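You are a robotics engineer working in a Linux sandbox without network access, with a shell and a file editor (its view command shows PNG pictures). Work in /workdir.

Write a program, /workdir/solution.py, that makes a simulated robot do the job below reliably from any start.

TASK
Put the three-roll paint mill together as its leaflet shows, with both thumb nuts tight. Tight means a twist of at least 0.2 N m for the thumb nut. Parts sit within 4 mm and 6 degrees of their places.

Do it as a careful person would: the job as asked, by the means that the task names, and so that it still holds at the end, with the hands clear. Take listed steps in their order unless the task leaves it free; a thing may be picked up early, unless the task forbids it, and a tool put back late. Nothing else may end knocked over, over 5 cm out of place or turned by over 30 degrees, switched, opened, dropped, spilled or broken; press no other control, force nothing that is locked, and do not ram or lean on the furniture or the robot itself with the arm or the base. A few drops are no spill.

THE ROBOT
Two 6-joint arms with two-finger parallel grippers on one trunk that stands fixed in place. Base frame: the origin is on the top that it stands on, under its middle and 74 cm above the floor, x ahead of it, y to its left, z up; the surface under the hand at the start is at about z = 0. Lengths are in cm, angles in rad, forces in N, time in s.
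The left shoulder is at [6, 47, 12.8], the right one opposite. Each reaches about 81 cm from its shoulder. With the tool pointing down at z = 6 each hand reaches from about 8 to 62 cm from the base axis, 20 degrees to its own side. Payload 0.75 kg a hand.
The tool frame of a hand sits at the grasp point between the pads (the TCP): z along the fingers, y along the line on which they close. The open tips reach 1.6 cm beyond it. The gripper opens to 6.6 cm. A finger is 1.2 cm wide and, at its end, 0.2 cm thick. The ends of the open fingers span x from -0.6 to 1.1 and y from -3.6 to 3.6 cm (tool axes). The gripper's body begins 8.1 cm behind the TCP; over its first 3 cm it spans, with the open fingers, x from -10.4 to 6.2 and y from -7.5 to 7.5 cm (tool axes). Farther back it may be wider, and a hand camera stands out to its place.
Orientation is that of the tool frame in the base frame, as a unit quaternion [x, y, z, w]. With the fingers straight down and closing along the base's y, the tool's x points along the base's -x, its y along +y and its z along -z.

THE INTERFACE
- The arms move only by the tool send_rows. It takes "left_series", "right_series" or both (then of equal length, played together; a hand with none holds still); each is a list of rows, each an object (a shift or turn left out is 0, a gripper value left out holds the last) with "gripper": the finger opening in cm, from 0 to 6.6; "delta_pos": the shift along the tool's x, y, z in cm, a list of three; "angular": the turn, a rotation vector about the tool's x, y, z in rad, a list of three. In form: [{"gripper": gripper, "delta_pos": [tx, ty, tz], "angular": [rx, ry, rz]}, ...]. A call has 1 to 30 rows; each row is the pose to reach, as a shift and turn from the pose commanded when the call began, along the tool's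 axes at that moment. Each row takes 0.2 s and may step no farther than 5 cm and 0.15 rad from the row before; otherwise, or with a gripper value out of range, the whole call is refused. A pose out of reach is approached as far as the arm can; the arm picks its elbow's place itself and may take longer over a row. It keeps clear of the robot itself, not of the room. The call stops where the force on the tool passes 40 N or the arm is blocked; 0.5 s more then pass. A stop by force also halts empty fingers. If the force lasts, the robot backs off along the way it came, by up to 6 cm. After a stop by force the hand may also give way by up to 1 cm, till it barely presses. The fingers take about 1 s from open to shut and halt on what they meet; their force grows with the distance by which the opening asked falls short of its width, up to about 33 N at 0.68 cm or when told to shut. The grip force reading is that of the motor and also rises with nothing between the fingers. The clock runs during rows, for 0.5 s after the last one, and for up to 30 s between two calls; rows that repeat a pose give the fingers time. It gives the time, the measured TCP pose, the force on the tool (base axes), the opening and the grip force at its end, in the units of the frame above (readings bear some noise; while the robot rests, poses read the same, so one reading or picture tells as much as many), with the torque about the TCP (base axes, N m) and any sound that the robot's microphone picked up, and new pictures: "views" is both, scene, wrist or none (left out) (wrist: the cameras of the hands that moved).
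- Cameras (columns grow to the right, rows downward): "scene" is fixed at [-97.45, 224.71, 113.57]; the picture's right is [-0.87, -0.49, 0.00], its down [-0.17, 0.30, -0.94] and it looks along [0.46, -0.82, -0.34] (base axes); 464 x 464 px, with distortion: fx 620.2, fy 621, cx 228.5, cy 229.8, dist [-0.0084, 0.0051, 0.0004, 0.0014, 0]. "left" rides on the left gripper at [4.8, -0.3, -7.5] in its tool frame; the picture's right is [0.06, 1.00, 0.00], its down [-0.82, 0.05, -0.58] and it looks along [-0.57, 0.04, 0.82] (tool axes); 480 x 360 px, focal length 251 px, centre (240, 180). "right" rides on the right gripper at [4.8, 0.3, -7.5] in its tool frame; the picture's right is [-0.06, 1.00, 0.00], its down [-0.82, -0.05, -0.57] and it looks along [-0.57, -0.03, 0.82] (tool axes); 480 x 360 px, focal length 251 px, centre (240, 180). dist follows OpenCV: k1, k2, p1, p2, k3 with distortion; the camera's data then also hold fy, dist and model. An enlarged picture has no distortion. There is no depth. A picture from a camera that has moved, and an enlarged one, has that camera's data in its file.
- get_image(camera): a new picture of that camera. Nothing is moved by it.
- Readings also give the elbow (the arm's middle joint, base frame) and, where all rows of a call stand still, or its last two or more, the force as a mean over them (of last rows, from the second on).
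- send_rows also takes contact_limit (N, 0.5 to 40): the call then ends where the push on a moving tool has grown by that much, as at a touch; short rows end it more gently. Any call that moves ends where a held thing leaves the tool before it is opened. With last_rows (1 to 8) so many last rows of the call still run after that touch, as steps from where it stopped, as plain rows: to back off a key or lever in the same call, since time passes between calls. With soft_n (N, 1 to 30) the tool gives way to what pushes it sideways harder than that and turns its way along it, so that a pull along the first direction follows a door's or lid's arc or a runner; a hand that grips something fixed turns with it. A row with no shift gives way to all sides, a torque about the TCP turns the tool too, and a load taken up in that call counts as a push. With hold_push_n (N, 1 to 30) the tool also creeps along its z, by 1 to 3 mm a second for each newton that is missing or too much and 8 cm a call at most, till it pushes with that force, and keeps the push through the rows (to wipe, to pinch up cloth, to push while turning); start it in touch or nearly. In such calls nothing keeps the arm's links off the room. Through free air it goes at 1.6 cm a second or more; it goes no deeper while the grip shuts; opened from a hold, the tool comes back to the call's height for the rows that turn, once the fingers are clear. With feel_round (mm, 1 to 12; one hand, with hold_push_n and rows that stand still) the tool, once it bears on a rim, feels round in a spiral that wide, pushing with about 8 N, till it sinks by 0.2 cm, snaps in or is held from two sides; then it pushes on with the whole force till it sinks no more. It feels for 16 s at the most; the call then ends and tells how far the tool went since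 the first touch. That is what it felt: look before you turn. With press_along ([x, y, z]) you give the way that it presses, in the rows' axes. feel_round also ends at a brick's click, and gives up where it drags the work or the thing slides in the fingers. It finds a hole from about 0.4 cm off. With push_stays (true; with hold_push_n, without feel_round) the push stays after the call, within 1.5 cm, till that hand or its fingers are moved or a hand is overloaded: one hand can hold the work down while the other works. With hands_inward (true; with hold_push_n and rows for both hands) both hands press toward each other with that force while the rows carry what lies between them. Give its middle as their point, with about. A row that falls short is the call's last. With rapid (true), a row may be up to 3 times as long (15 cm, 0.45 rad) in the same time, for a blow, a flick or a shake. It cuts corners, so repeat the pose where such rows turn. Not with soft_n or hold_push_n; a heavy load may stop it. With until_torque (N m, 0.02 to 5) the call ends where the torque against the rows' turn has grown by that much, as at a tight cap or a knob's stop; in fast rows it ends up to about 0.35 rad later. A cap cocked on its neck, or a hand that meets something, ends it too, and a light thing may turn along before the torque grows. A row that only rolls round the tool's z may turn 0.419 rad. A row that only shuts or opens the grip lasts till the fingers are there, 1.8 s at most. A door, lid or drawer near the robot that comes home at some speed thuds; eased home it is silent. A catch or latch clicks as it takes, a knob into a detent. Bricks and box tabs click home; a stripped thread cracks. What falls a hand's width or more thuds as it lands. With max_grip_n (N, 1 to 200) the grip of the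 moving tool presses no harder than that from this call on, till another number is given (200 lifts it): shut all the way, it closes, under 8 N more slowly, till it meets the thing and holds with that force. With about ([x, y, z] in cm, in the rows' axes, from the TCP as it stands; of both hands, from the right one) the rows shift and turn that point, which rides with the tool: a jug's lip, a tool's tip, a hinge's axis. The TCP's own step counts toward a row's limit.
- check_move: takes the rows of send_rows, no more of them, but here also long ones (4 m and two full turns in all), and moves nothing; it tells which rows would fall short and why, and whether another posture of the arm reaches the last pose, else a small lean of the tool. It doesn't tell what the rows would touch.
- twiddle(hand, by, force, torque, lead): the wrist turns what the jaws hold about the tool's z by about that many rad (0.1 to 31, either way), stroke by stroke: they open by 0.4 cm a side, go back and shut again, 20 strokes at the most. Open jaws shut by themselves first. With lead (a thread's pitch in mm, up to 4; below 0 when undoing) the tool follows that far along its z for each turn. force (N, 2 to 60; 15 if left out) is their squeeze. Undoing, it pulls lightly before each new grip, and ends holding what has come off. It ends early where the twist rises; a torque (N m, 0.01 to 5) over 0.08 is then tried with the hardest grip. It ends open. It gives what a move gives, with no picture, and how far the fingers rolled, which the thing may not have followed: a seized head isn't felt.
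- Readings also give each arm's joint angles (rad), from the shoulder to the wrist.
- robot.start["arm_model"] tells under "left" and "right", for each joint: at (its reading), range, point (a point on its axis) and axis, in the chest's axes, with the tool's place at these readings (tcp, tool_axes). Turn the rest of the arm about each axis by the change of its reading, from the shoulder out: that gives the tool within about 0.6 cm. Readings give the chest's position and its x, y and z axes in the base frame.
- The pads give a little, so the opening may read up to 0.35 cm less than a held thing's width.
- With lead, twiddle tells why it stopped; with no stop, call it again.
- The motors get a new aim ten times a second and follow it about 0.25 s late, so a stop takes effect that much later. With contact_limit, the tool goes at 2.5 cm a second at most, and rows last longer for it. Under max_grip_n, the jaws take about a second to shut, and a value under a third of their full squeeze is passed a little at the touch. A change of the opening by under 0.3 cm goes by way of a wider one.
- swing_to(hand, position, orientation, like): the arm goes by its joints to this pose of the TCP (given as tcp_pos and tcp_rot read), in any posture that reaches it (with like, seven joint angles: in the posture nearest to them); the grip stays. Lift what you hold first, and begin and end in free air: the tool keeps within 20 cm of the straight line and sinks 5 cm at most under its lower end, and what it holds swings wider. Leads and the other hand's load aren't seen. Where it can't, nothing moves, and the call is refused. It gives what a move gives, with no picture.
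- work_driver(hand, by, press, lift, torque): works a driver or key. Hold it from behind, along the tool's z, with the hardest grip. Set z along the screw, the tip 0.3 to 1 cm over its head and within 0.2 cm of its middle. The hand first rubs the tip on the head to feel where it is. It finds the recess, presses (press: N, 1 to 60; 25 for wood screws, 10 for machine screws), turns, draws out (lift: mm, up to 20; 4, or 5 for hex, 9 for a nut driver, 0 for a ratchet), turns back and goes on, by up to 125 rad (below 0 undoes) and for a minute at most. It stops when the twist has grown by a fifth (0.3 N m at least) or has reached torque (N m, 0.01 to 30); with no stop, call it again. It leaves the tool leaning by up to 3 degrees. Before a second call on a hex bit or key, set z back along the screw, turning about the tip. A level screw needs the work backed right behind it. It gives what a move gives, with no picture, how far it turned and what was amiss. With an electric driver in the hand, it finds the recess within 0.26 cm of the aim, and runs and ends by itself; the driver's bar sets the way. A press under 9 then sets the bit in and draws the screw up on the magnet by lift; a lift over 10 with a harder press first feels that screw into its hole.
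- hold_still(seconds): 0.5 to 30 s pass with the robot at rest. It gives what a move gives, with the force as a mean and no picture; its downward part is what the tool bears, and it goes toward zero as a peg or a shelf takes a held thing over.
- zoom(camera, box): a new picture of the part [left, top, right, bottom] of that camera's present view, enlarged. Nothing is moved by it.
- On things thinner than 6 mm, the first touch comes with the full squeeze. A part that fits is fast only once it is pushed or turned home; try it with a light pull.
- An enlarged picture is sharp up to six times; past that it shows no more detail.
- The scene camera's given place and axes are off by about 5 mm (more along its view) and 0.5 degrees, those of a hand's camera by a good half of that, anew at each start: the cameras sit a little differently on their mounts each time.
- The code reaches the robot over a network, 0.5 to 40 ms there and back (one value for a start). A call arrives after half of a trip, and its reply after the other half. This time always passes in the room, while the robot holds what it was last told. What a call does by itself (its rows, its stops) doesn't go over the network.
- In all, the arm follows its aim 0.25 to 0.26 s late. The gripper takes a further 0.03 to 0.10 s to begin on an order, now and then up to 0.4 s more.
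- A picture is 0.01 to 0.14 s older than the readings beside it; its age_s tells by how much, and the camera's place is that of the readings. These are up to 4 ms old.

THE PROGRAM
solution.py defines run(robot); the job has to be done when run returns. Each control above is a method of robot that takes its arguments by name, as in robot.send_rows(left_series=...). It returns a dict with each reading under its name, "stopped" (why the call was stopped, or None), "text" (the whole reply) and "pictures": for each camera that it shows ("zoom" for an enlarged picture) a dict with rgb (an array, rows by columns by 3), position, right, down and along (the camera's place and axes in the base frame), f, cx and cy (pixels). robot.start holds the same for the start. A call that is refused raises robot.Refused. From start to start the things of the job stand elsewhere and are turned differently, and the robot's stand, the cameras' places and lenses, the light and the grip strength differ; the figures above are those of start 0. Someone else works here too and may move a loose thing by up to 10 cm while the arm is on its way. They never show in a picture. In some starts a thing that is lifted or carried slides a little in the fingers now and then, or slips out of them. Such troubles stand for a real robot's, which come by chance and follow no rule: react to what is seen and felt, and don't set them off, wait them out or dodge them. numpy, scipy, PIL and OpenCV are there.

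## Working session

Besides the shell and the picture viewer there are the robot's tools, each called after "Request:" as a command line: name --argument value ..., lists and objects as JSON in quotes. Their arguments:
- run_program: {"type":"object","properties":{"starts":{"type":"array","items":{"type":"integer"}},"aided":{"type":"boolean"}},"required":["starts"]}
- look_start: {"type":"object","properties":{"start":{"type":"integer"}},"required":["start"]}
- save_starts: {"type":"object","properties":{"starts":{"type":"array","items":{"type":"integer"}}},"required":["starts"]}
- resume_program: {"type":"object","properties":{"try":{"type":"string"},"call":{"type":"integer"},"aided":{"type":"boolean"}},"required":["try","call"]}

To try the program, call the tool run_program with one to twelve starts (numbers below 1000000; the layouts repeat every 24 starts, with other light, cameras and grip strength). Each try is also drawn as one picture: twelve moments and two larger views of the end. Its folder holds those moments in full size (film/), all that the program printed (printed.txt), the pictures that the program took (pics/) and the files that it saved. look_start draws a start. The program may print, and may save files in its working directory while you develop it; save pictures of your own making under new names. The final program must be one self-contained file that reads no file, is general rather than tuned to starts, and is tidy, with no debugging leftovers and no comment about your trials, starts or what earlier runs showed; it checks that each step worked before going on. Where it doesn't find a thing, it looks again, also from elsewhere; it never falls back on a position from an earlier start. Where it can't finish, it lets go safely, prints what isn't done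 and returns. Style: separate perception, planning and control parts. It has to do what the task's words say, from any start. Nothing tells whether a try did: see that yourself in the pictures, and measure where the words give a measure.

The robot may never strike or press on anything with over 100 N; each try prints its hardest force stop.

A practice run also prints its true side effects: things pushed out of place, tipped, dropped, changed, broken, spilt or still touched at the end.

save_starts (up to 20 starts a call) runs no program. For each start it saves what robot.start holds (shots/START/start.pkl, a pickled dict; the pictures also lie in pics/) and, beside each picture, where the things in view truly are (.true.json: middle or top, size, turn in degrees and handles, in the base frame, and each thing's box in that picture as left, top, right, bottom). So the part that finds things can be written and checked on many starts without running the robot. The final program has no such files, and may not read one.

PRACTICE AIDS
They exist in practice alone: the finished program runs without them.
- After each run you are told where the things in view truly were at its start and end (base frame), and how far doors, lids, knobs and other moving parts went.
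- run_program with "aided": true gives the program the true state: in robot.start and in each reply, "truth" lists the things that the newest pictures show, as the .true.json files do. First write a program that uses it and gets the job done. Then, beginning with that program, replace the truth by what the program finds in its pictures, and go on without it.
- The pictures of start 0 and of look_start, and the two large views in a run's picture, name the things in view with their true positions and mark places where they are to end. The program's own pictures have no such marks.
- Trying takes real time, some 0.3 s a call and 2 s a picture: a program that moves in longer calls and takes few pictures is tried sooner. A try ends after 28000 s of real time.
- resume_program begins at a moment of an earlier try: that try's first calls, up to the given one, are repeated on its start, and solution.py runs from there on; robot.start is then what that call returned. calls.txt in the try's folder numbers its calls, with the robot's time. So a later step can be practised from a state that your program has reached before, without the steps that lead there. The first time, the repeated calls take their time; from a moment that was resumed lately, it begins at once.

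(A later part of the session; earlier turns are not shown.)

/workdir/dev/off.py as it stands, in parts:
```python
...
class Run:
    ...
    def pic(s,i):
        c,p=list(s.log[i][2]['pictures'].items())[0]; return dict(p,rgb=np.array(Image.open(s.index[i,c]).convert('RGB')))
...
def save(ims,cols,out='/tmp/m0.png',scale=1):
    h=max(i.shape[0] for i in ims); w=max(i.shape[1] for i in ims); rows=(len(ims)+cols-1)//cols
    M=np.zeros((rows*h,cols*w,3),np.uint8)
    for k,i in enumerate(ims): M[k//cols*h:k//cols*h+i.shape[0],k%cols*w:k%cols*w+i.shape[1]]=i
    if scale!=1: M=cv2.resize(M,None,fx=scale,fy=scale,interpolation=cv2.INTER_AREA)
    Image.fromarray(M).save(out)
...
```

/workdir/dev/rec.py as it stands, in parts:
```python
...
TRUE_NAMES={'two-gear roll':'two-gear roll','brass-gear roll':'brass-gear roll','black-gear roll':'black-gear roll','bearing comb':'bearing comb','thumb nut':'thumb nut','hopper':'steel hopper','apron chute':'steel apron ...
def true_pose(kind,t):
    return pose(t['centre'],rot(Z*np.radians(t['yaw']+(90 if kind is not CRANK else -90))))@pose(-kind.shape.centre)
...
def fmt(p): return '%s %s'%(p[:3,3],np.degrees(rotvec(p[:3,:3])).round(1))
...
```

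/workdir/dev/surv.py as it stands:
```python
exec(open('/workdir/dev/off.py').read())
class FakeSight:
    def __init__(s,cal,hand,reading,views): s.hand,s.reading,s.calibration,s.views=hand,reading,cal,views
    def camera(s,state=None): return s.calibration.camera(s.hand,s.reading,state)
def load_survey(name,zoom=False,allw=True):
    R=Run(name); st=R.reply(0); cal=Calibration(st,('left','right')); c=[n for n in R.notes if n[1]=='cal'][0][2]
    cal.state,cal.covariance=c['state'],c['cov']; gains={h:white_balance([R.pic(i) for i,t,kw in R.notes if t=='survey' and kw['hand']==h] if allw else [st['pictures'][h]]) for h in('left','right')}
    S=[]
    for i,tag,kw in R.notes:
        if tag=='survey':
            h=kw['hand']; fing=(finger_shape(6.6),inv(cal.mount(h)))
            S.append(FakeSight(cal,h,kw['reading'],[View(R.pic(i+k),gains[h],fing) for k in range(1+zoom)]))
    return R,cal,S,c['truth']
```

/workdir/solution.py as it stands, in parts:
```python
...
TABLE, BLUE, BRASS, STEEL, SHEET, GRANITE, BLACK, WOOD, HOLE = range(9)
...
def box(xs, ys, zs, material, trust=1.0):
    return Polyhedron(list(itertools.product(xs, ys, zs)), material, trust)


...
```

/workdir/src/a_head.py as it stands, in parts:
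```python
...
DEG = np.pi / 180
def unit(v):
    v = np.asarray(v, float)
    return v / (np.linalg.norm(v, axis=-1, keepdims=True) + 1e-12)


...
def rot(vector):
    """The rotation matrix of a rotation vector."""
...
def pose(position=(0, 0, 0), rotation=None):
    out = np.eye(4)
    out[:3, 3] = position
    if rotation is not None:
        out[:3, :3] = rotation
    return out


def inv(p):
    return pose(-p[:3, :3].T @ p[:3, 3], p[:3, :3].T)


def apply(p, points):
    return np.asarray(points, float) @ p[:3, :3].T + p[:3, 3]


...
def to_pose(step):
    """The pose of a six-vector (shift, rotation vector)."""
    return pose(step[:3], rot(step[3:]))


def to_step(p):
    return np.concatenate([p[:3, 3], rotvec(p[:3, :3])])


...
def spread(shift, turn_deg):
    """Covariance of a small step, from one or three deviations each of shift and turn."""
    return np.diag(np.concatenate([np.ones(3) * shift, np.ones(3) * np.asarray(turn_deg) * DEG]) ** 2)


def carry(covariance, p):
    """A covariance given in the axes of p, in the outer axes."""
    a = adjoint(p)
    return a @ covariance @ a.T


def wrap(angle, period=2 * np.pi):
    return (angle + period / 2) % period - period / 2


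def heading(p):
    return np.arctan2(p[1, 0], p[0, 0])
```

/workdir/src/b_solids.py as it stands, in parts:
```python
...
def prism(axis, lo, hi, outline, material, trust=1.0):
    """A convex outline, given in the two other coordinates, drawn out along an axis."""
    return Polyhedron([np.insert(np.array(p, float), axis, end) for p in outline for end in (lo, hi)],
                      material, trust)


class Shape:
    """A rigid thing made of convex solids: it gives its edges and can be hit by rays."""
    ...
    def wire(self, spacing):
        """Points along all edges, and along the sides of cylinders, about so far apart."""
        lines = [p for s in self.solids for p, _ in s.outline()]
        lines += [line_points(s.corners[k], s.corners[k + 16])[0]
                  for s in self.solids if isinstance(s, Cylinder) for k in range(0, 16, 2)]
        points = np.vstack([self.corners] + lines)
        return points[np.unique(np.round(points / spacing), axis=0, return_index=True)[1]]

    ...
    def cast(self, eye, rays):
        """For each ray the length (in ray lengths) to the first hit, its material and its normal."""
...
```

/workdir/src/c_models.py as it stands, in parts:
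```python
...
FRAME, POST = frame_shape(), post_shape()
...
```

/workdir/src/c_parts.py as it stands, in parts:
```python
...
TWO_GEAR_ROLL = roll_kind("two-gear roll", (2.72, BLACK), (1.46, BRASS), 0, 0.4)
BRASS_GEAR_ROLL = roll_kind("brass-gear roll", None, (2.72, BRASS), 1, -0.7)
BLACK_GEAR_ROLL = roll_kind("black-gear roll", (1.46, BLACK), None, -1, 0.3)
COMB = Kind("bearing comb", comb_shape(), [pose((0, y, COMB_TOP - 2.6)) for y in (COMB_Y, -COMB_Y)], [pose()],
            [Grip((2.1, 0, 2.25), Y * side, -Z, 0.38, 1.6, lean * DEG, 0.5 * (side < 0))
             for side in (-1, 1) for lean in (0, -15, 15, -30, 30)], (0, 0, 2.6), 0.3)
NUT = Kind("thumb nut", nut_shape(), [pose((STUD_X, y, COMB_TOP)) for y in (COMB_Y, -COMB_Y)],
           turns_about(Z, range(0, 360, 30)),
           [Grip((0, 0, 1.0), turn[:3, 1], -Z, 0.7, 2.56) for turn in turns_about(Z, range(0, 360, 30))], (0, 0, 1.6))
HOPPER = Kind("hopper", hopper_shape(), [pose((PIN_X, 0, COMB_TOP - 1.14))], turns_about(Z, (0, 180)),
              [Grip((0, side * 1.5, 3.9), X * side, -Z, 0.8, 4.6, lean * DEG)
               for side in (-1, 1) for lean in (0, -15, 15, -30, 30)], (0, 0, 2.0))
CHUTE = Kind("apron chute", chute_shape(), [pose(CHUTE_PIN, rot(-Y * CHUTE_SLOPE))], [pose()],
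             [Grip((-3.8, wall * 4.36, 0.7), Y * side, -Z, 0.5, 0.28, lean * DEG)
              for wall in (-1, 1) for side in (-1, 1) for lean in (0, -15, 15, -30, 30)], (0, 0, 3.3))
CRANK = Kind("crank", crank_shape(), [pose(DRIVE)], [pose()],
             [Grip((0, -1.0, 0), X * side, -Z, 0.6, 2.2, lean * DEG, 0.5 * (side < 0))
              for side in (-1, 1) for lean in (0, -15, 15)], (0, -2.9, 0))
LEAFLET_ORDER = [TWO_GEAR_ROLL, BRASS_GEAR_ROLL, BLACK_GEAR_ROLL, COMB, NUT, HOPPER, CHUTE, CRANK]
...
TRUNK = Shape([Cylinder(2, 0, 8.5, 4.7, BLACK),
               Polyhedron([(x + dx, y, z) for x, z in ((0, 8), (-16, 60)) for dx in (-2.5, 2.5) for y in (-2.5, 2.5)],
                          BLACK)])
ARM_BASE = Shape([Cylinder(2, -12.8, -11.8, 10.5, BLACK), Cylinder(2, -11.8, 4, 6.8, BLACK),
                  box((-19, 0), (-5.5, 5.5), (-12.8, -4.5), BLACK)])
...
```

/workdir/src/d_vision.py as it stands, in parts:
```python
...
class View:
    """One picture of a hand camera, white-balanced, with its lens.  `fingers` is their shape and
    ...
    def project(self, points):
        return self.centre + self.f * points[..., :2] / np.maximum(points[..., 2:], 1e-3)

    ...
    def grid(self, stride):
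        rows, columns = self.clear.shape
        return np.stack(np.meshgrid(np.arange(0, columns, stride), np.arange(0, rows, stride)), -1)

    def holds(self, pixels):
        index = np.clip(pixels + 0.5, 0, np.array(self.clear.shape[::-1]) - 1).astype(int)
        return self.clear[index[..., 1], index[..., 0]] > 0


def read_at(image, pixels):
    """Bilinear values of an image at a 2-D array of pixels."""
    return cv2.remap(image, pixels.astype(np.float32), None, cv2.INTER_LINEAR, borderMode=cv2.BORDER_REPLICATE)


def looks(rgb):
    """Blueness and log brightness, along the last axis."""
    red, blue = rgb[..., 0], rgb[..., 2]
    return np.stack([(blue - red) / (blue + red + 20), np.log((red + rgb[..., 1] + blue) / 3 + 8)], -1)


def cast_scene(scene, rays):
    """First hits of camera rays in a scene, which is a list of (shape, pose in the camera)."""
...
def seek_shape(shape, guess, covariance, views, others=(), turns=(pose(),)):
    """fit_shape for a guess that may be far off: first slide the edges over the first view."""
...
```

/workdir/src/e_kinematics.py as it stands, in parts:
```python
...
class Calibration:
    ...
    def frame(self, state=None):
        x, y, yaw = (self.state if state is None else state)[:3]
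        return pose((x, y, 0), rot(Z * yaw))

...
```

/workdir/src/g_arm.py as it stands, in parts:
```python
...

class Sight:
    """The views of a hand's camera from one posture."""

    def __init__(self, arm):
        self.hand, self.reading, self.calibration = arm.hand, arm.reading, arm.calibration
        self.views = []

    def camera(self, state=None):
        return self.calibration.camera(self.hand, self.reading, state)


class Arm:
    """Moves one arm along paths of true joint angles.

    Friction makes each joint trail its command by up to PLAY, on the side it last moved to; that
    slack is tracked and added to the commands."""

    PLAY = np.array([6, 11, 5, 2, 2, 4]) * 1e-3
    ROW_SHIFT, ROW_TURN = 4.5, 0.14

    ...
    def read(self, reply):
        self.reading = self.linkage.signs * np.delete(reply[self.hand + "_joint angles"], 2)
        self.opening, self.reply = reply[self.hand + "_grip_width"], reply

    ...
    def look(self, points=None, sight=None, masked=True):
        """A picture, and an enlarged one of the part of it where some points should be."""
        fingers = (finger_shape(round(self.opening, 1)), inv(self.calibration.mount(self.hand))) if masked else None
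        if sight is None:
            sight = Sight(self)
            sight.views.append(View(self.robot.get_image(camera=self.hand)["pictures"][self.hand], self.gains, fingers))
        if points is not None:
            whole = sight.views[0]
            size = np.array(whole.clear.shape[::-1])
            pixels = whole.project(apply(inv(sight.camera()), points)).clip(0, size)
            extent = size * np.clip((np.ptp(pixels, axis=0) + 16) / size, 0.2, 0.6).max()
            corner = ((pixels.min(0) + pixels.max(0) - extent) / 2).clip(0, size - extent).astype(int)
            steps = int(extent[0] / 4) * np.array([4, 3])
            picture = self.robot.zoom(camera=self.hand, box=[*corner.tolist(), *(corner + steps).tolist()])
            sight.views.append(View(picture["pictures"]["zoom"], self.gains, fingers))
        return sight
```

```bash
cd /workdir; cat > src/da_search.py <<'E'
# ======================================================================================
# Perception: finding things on the bench
# ======================================================================================

CELL = 0.4


def blur(image, sigma):
    return cv2.GaussianBlur(image, (0, 0), sigma)


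def ramp(values, low, high):
    return np.clip((values - low) / (high - low), 0, 1)


def disc(radius):
    return cv2.getStructuringElement(cv2.MORPH_ELLIPSE, (2 * int(radius) + 1,) * 2)


def materials_of(view, pixels_per_cm):
    """For each of the materials up to PAPER, how much each pixel looks like it, from 0 to 1.

    Against the bench, sheet steel is a little bluer, and granite and paper are a little warmer."""
    soft = blur(view.raw, 1.1)
    tint, brightness = looks(soft)[..., 0], soft.mean(2)
    green = (2 * soft[..., 1] - soft[..., 0] - soft[..., 2]) / (soft.sum(2) + soft[..., 1] + 40)
    light, grain = looks(view.raw)[..., 1], max(1.0, pixels_per_cm / 9)
    rough = blur(cv2.medianBlur(np.abs(blur(light, 0.5 * grain) - blur(light, 1.5 * grain)), 5), grain)
    grey, lit, warm = ramp(np.abs(tint), 0.14, 0.09), ramp(brightness, 55, 85), ramp(tint, -0.12, -0.24)
    bench = ramp(np.abs(tint), 0.022, 0.012) * ramp(rough, 0.03, 0.015) * lit
    speckled = grey * lit * ramp(tint, 0.02, 0.005) * ramp(rough, 0.015, 0.035)
    return [bench, ramp(tint, 0.14, 0.26), warm * ramp(green, 0.01, 0.04),
            grey * ramp(tint, 0.014, 0.028) * ramp(brightness, 25, 45),
            cv2.morphologyEx(speckled, cv2.MORPH_OPEN, disc(0.8 * pixels_per_cm)), grey * ramp(brightness, 105, 70),
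            warm * ramp(green, 0.04, 0.01), 1 - bench]


class Sight:
    """The views of a hand's camera from one posture.  Its pose follows the calibration."""

    def __init__(self, hand, reading, calibration, view):
        self.hand, self.reading, self.calibration, self.views = hand, reading, calibration, [view]

    def camera(self, state=None):
        return self.calibration.camera(self.hand, self.reading, state)

    def placed(self, scene):
        """A scene in the camera's axes."""
        inward = inv(self.camera())
        return [(shape, inward @ place) for shape, place in scene]

    @functools.cached_property
    def materials(self):
        return materials_of(self.views[0], self.views[0].f / (self.camera()[2, 3] + 2))

    def agreement(self, shape, place, others):
        """How well the materials suit a shape at a pose in the camera, from -1 to 1, and the
        share of the shape that is in view."""
        view = self.views[0]
        corners = view.project(apply(place, shape.corners))
        pixels = np.stack(np.meshgrid(*np.linspace(corners.min(0), corners.max(0), 40).T), -1)
        rays = view.rays(pixels).reshape(-1, 3)
        depth, material, _ = cast_scene([(shape, place)], rays)
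        shown = view.holds(pixels).ravel() & (depth < cast_scene(others, rays)[0] + 0.5)
        parts = [read_at(self.materials[m], pixels).ravel()[shown & (material == m)] for m in range(BLUE, STEEL)]
        weights = np.sqrt([len(part) for part in parts])
        fits = [2 * part.mean() - 1 if len(part) else 0 for part in parts]
        return weights @ fits / (weights.sum() + 1e-9), shown.sum() / max(1, np.isfinite(depth).sum())


class Chart:
    """A part of the bench as several sights show it, seen from straight above.

    Only a thing's true height brings the sights into agreement, so drawings on the leaflet do
    not pass for parts.  What the known `scene` hides or accounts for is left out."""

    def __init__(self, sights, area, scene, cell=CELL):
        self.cells = np.stack(np.meshgrid(*(np.arange(*span, cell) for span in area), indexing="ij"), -1)
        self.sights, self.layers = [], {}
        for sight in sights:
            rays = sight.views[0].rays(sight.views[0].grid(3))
            depth, material, _ = cast_scene(sight.placed(scene), rays.reshape(-1, 3))
            depth = cv2.erode(np.minimum(depth, 1e3).reshape(rays.shape[:2]).astype(np.float32), disc(1))
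            self.sights.append((sight, depth, material.reshape(depth.shape)))

    def level(self, height):
        """For each sight: where it has the cells of a level, how steeply it looks down on them
        (0 where they are out of view), and how far behind them the known scene lies."""
        points = np.dstack([self.cells, np.full(self.cells.shape[:2], height)])
        for sight, depth, known in self.sights:
            view, inward = sight.views[0], inv(sight.camera())
            seen = apply(inward, points)
            pixels = view.project(seen)
            steepness = np.maximum(-unit(seen) @ inward[:3, 2], 0) * view.holds(pixels) * (seen[..., 2] > 5)
            yield sight, known, pixels, steepness, read_at(depth, pixels / 3) - seen[..., 2]

    def layer(self, material, height):
        """The mean share of a material at a level.  It fades where no sight has a say."""
        if (material, height) not in self.layers:
            total, weight = 0, 0.02
            for sight, known, pixels, steepness, behind in self.level(height):
                due = cv2.dilate((known == material).astype(np.float32), disc(1))
                say = steepness ** 4 * (behind > -0.5)
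                total = total + say * read_at(sight.materials[material], pixels) * (1 - read_at(due, pixels / 3))
                weight = weight + say
            self.layers[material, height] = (total / weight).astype(np.float32)
        return self.layers[material, height]

    def peaks(self, stencil, count, least=0.25):
        """The places where the chart is most like a stencil: pairs of likeness and pose."""
        scores = np.zeros((len(stencil.yaws), *self.cells.shape[:2]), np.float32)
        for key, (points, weights) in stencil.groups.items():
            for score, yaw in zip(scores, stencil.yaws):
                index = np.round(points @ rot(Z * yaw)[:2, :2].T / CELL).astype(int)
                reach = np.abs(index).max(0)
                kernel = np.zeros(2 * reach + 1, np.float32)
                np.add.at(kernel, tuple((index + reach).T), weights)
                score += cv2.filter2D(self.layer(*key), -1, kernel, borderType=cv2.BORDER_CONSTANT)
        found = []
        while len(found) < count and scores.max() > least:
            k, i, j = np.unravel_index(scores.argmax(), scores.shape)
            found.append((scores[k, i, j], pose((*self.cells[i, j], 0), rot(Z * stencil.yaws[k])) @ stencil.rest))
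            apart = np.linalg.norm(self.cells - self.cells[i, j], axis=2) > stencil.size
            scores[np.abs(wrap(stencil.yaws - stencil.yaws[k])) < 0.9] *= apart
        return found


class Stencil:
    """What a shape at rest shows from above: its materials at their heights, weighted so that a
    perfect match sums to 1, and a margin in which its main material has to end."""

    MARGIN = 1.2

    def __init__(self, shape, rotation=None, lift=0.0, yaws=range(0, 360, 10)):
        self.rest = pose(rotation=rotation) @ pose(-shape.centre)
        self.rest[2, 3] += lift - apply(self.rest, shape.corners)[:, 2].min()
        extent = np.abs(apply(self.rest, shape.corners)).max(0)
        self.yaws, self.size = np.array(yaws) * DEG, max(2.0, 0.7 * extent[:2].max())
        cells = np.stack(np.meshgrid(*(np.arange(-e, e, CELL / 2) for e in extent[:2] + self.MARGIN)), -1)
        eye, inward = Z * 1e4, inv(self.rest)
        rays = (np.dstack([cells, np.zeros(cells.shape[:2])]) - eye).reshape(-1, 3) @ inward[:3, :3].T
        depth, material = (a.reshape(cells.shape[:2]) for a in shape.cast(apply(inward, eye), rays)[:2])
        step = max(1.0, round(extent[2] / 5))
        height = np.round(eye[2] * (1 - np.minimum(depth, 1)) / step) * step
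        roots = np.sqrt([(material == m).sum() * (TABLE < m < STEEL) for m in range(HOLE + 1)])
        distance, nearest = ndimage.distance_transform_edt(material != roots.argmax(), CELL / 2, return_indices=True)
        margin = (material == TABLE) & (distance > 0.3) & (distance < self.MARGIN)
        weights = ((roots > 0) / np.maximum(roots, 1))[material] / roots.sum() - 0.7 * margin / margin.sum()
        keys = np.dstack([np.where(margin, roots.argmax(), material), np.where(margin, height[tuple(nearest)], height)])
        self.groups = {}
        for key in np.unique(keys[weights != 0], axis=0):
            chosen = (keys == key).all(2) & (weights != 0)
            self.groups[int(key[0]), key[1]] = cells[chosen], weights[chosen]


class Clutter:
    """Whatever else stands on the bench: the columns of space that no sight shows to be empty."""

    STEP, TOP = 0.8, 24

    def __init__(self, sights, area, scene):
        chart = Chart(sights, area, scene, self.STEP)
        bare = {sight: cv2.erode(blur(sight.materials[TABLE], 1.0), disc(2)) for sight in sights}
        columns = [np.ones(chart.cells.shape[:2], bool)]
        for height in np.arange(self.STEP, self.TOP, self.STEP):
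            empty, filled = 0, 0
            for sight, _, pixels, steepness, behind in chart.level(height):
                has_say, is_bare = (steepness > 0.4) & (behind > 500), read_at(bare[sight], pixels) > 0.5
                empty, filled = empty + (has_say & is_bare), filled + (has_say & ~is_bare)
            columns.append(columns[-1] & (filled >= 2) & (filled > 4 * empty))
        solid = np.dstack([columns[1], *columns[1:], np.zeros_like(columns[0])])
        solid[0, 0, 0] = True
        self.field = self.STEP * (ndimage.distance_transform_edt(~solid) - ndimage.distance_transform_edt(solid))
        self.corner, half = np.append(chart.cells[0, 0], 0), self.STEP * np.array(solid.shape) / 2
        self.centre, self.radius = self.corner + half, np.linalg.norm(half)

    def distance(self, points, far=None):
        """How far points are from the clutter, or below 0 how deep in it."""
        index = (points - self.corner) / self.STEP
        inner = index.clip(0, np.array(self.field.shape) - 1)
        return ndimage.map_coordinates(self.field, inner.T, order=1) + self.STEP * np.linalg.norm(index - inner, axis=1)


class Finding:
    """Where a shape seems to be; merit runs from 0 to 1."""

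    def __init__(self, merit, place):
        self.merit, self.place = merit, place


def examine(sights, shape, place, doubt, scene, most=3):
    """Fit a shape near a pose in the sights that show it best."""
    ranked = []
    for sight in sights:
        camera, view = sight.camera(), sight.views[0]
        centre = apply(inv(camera) @ place, shape.centre)
        if centre[2] > 5 and view.holds(view.project(apply(inv(camera) @ place, shape.corners))).mean() > 0.3:
            shown = sight.agreement(shape, inv(camera) @ place, sight.placed(scene))[1]
            ranked.append((shown ** 2 * max(0.1, -unit(centre) @ camera[2, :3]) / np.linalg.norm(centre), sight))
    merits, places, weights = [], [], []
    for weight, sight in sorted(ranked, key=lambda entry: -entry[0])[:most]:
        camera, others = sight.camera(), sight.placed(scene)
        fit = seek_shape(shape, inv(camera) @ place, doubt, sight.views, others)
        agreement, shown = sight.agreement(shape, fit.place, others)
        merits.append(fit.score * max(agreement, 0) * min(1, 2 * shown))
        places.append(to_step(inv(place) @ camera @ fit.place))
        weights.append(weight + 1e-9)
    if not merits:
        return Finding(0.0, place)
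    step = np.average(places, 0, np.multiply(weights, np.square(merits) + 1e-6))
    return Finding(np.average(merits, weights=weights), place @ to_pose(step))


def search(sights, area, shape, stencils, doubt, scene, count=6):
    """The best place for a shape in an area of the bench."""
    chart = Chart(sights, area, scene)
    peaks = sorted((peak for stencil in stencils for peak in chart.peaks(stencil, count)), key=lambda peak: -peak[0])
    findings = [examine(sights, shape, place, turned_about_centre(doubt, shape, place), scene)
                for likeness, place in peaks[:2 * count] if likeness > 0.6 * peaks[0][0]]
    return max(findings, key=lambda finding: finding.merit, default=Finding(0.0, None))


def turned_about_centre(doubt, shape, place):
    """A covariance given about a shape's middle and along the bench's axes, in the shape's own axes."""
    return carry(doubt, pose(shape.centre, place[:3, :3].T))
E
python3 - <<'E'
s=open('/workdir/src/g_arm.py').read()
a=s.index('class Sight:'); b=s.index('class Arm:')
s=s[:a]+s[b:]
s=s.replace("""            sight = Sight(self)
            sight.views.append(View(self.robot.get_image(camera=self.hand)["pictures"][self.hand], self.gains, fingers))
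""","""            view = View(self.robot.get_image(camera=self.hand)["pictures"][self.hand], self.gains, fingers)
            sight = Sight(self.hand, self.reading, self.calibration, view)
""")
open('/workdir/src/g_arm.py','w').write(s)
s=open('/workdir/dev/surv.py').read()
s=s.replace("FakeSight(cal,h,kw['reading'],[View(R.pic(i+k),gains[h],fing) for k in range(1+zoom)])","Sight(h,kw['reading'],cal,View(R.pic(i),gains[h],fing))")
open('/workdir/dev/surv.py','w').write(s)
E
cat > /tmp/t3.py <<'E'
exec(open('/workdir/dev/surv.py').read())
ST={k:[Stencil(k.shape,lift=l,yaws=([0] if k is NUT else range(0,360,10))) for l in ((-0.3,0.8) if 'roll' in k.name else (0,))] for k in LEAFLET_ORDER[:-1]}
CS=Shape(CRANK.shape.solids+POST.solids); ST[CRANK]=[Stencil(CS)]
LEAF=Shape([prism(1,-21,21,[(0,0),(13.3,26.5),(13.6,26.5),(0.3,0)],PAPER),box((0,19.3),(-21,21),(0,0.2),PAPER)])
BOARD=Shape(LEAF.solids[:1])
AREA=((0,72),(-66,42)); ims=[]
for name in sys.argv[1:]:
    R,cal,S,T=load_survey(name); t0=time.time()
    scene=[(TRUNK,pose())]+[(ARM_BASE,pose(l.shoulder)) for l in cal.linkages.values()]
    ch=Chart(S,AREA,scene); print(name,'frame',[(round(float(s),2),fmt(p)) for s,p in ch.peaks(Stencil(FRAME),2)],'%.1f'%(time.time()-t0))
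    scene+=[(FRAME,cal.frame())]
    ch=Chart(S,((40,85),(-66,42)),scene); s,p=ch.peaks(Stencil(BOARD,yaws=range(-16,17,2)),1)[0]; print(' leaflet %.2f'%s,apply(p,LEAF.centre),np.degrees(heading(p)),[(t['centre'],t['yaw']) for t in T['leaflet']],'%.1f'%(time.time()-t0))
    scene+=[(LEAF,p)]
    for k in (CRANK,TWO_GEAR_ROLL,BRASS_GEAR_ROLL,BLACK_GEAR_ROLL,CHUTE,HOPPER,COMB,COMB,NUT,NUT):
        shape=CS if k is CRANK else k.shape; r='roll' in k.name
        f=search(S,AREA,shape,ST[k],spread((0.5,0.5,0.5 if r else 0.15),(5 if r else 1,5 if r else 1,5)),scene)
        tr=[true_pose(k,x) for x in T[TRUE_NAMES[k.name]]]; p=f.place
        e=min([(np.linalg.norm((apply(p,k.shape.centre)-apply(q,k.shape.centre))[:2]),(apply(p,k.shape.centre)-apply(q,k.shape.centre))[2],np.degrees(wrap(heading(p)-heading(q)))) for q in tr])
        print('  %s m%.2f err %.1f dz %.1f %.0f  t%.0f'%(k.name,f.merit,*e,time.time()-t0)); scene.append((shape,p))
    cl=Clutter(S,AREA,scene); print(time.time()-t0)
    h=(cl.field<0).sum(2)*0.8; im=cv2.applyColorMap(np.clip(h*20,0,255).astype(np.uint8),cv2.COLORMAP_JET)[...,::-1].copy(); im[h==0]=255
    im=cv2.resize(im,None,fx=5,fy=5,interpolation=cv2.INTER_NEAREST)
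    for sh,p in scene:
        for q in apply(p,sh.wire(0.3)):
            i,j=((q[:2]-cl.corner[:2])/0.8*5+2).astype(int)
            if 0<=i<im.shape[0] and 0<=j<im.shape[1]: im[i,j]=0
    ims.append(im[::-1,::-1])
save(ims,2)
E
python3 /tmp/t3.py 024_start3 024_start2 024_start9 024_start16
```

```text
024_start3 frame [(0.57, '[33.24 -3.93  0.  ] [0. 0. 0.]'), (0.5, '[31.55 -4.07  0.  ] [  0.   0. 180.]')] 1.5
 leaflet 0.63 [62.05  6.   13.25] 0.0 [([63.0, 4.5, 13.3], -89.0)] 2.0
  crank m0.29 err 0.7 dz 0.1 -1  t3
  two-gear roll m0.54 err 0.2 dz -0.7 0  t6
  brass-gear roll m0.48 err 0.3 dz -0.2 0  t8
  black-gear roll m0.28 err 0.5 dz -1.2 -2  t10
  apron chute m0.69 err 0.6 dz 0.0 1  t11
  hopper m0.60 err 0.5 dz -0.0 -180  t12
  bearing comb m0.30 err 0.3 dz -0.1 1  t13
  bearing comb m0.13 err 0.3 dz -0.1 0  t13
  thumb nut m0.51 err 0.2 dz -0.1 -90  t14
  thumb nut m0.31 err 0.3 dz -0.1 133  t14
14.77495288848877
024_start2 frame [(0.67, '[ 34.05 -13.53   0.  ] [0. 0. 0.]'), (0.63, '[ 32.36 -14.07   0.  ] [  0.   0. 180.]')] 1.4
 leaflet 0.63 [ 64.85 -16.7   13.25] 2.0 [([64.4, -17.4, 13.3], -90.0)] 1.9
  crank m0.36 err 1.4 dz 0.1 0  t3
  two-gear roll m0.47 err 0.5 dz -0.1 1  t6
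  brass-gear roll m0.61 err 0.8 dz -0.1 1  t8
  black-gear roll m0.47 err 0.8 dz -0.1 2  t10
  apron chute m0.67 err 1.1 dz -0.0 1  t11
  hopper m0.46 err 1.1 dz -0.1 1  t12
  bearing comb m0.09 err 1.6 dz -0.1 1  t12
  bearing comb m0.08 err 1.6 dz -0.1 2  t13
  thumb nut m0.52 err 1.4 dz -0.1 77  t13
  thumb nut m0.46 err 1.0 dz -0.1 135  t13
14.171588659286499
024_start9 frame [(0.69, '[32.84 -3.93  0.  ] [0. 0. 0.]'), (0.62, '[31.15 -3.67  0.  ] [  0.   0. 180.]')] 1.4
 leaflet 0.64 [59.23  4.1  13.25] -6.000000000000001 [([60.2, 3.1, 13.3], -95.0)] 2.0
  crank m0.20 err 0.6 dz 0.1 0  t3
  two-gear roll m0.49 err 0.5 dz -0.7 0  t6
  brass-gear roll m0.40 err 0.8 dz -0.1 0  t9
  black-gear roll m0.47 err 0.5 dz -1.1 0  t11
  apron chute m0.59 err 0.6 dz 0.0 -1  t11
  hopper m0.54 err 0.6 dz -0.0 -180  t12
  bearing comb m0.12 err 0.6 dz -0.1 1  t13
  bearing comb m0.09 err 0.6 dz -0.1 -0  t14
  thumb nut m0.46 err 0.6 dz -0.1 104  t14
  thumb nut m0.26 err 41.6 dz -0.1 104  t14
14.939138650894165
024_start16 frame [(0.66, '[33.24 -4.33  0.  ] [0. 0. 0.]'), (0.6, '[31.55 -4.07  0.  ] [  0.   0. 180.]')] 1.3
 leaflet 0.55 [62.37 -5.71 13.25] 14.0 [([65.4, -1.4, 13.3], -90.0)] 1.8
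  crank m0.25 err 0.5 dz 0.1 -2  t3
  two-gear roll m0.47 err 0.4 dz -0.7 -1  t6
  brass-gear roll m0.40 err 0.1 dz -0.1 -4  t8
  black-gear roll m0.56 err 0.5 dz -0.5 0  t10
  apron chute m0.77 err 0.7 dz 0.0 -1  t10
  hopper m0.60 err 0.7 dz -0.0 -1  t11
  bearing comb m0.21 err 0.5 dz -0.0 -0  t12
  bearing comb m0.16 err 0.4 dz -0.1 -0  t13
  thumb nut m0.62 err 0.5 dz -0.1 -42  t13
  thumb nut m0.48 err 0.5 dz -0.1 172  t13
13.950782775878906
```

View /tmp/m0.png

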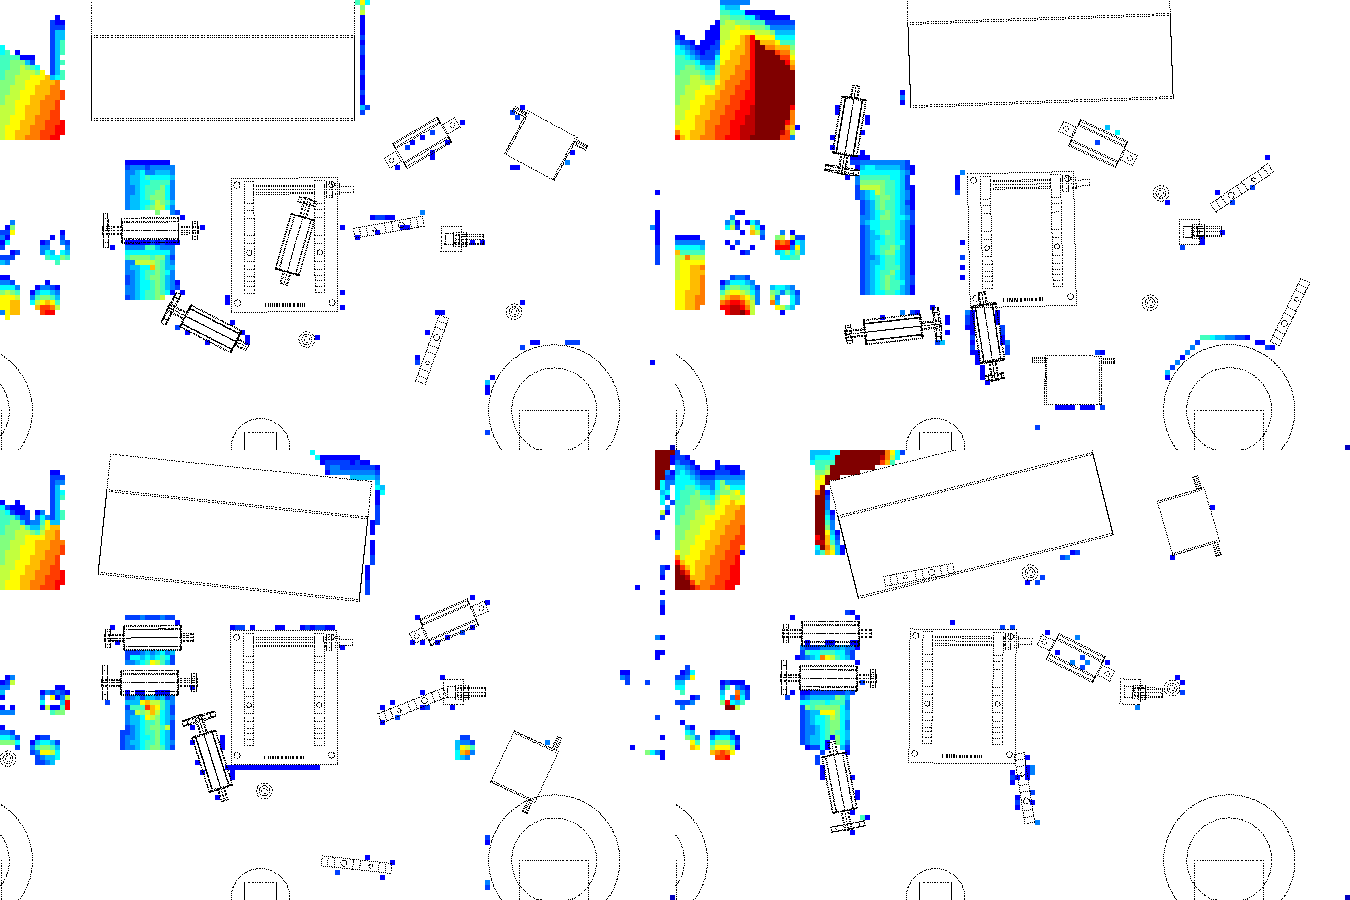

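```bash
cd /workdir; ls; wc -l src/*.py dev/*.py
```

```text
dev
pics
runs
shots
solution.py
src
start0
   121 src/a_head.py
   155 src/b_solids.py
   109 src/c_models.py
    75 src/c_parts.py
   241 src/d_vision.py
   225 src/da_search.py
   106 src/e_kinematics.py
   196 src/f_planning.py
   114 src/g_arm.py
    87 src/h_eyes.py
    42 dev/ba0.py
    55 dev/base.py
     4 dev/build.py
    47 dev/cal2.py
    49 dev/cal_finger.py
    16 dev/cal_frame.py
    25 dev/cal_kin0.py
    36 dev/cal_kin1.py
    38 dev/cal_parts.py
    26 dev/e1.py
     9 dev/e2.py
    12 dev/mont.py
    40 dev/off.py
    46 dev/rec.py
    65 dev/shapes0.py
    19 dev/stitch.py
    13 dev/surv.py
    62 dev/tools.py
    13 dev/x1.py
    67 dev/x2.py
    18 dev/x3.py
  2131 total
```

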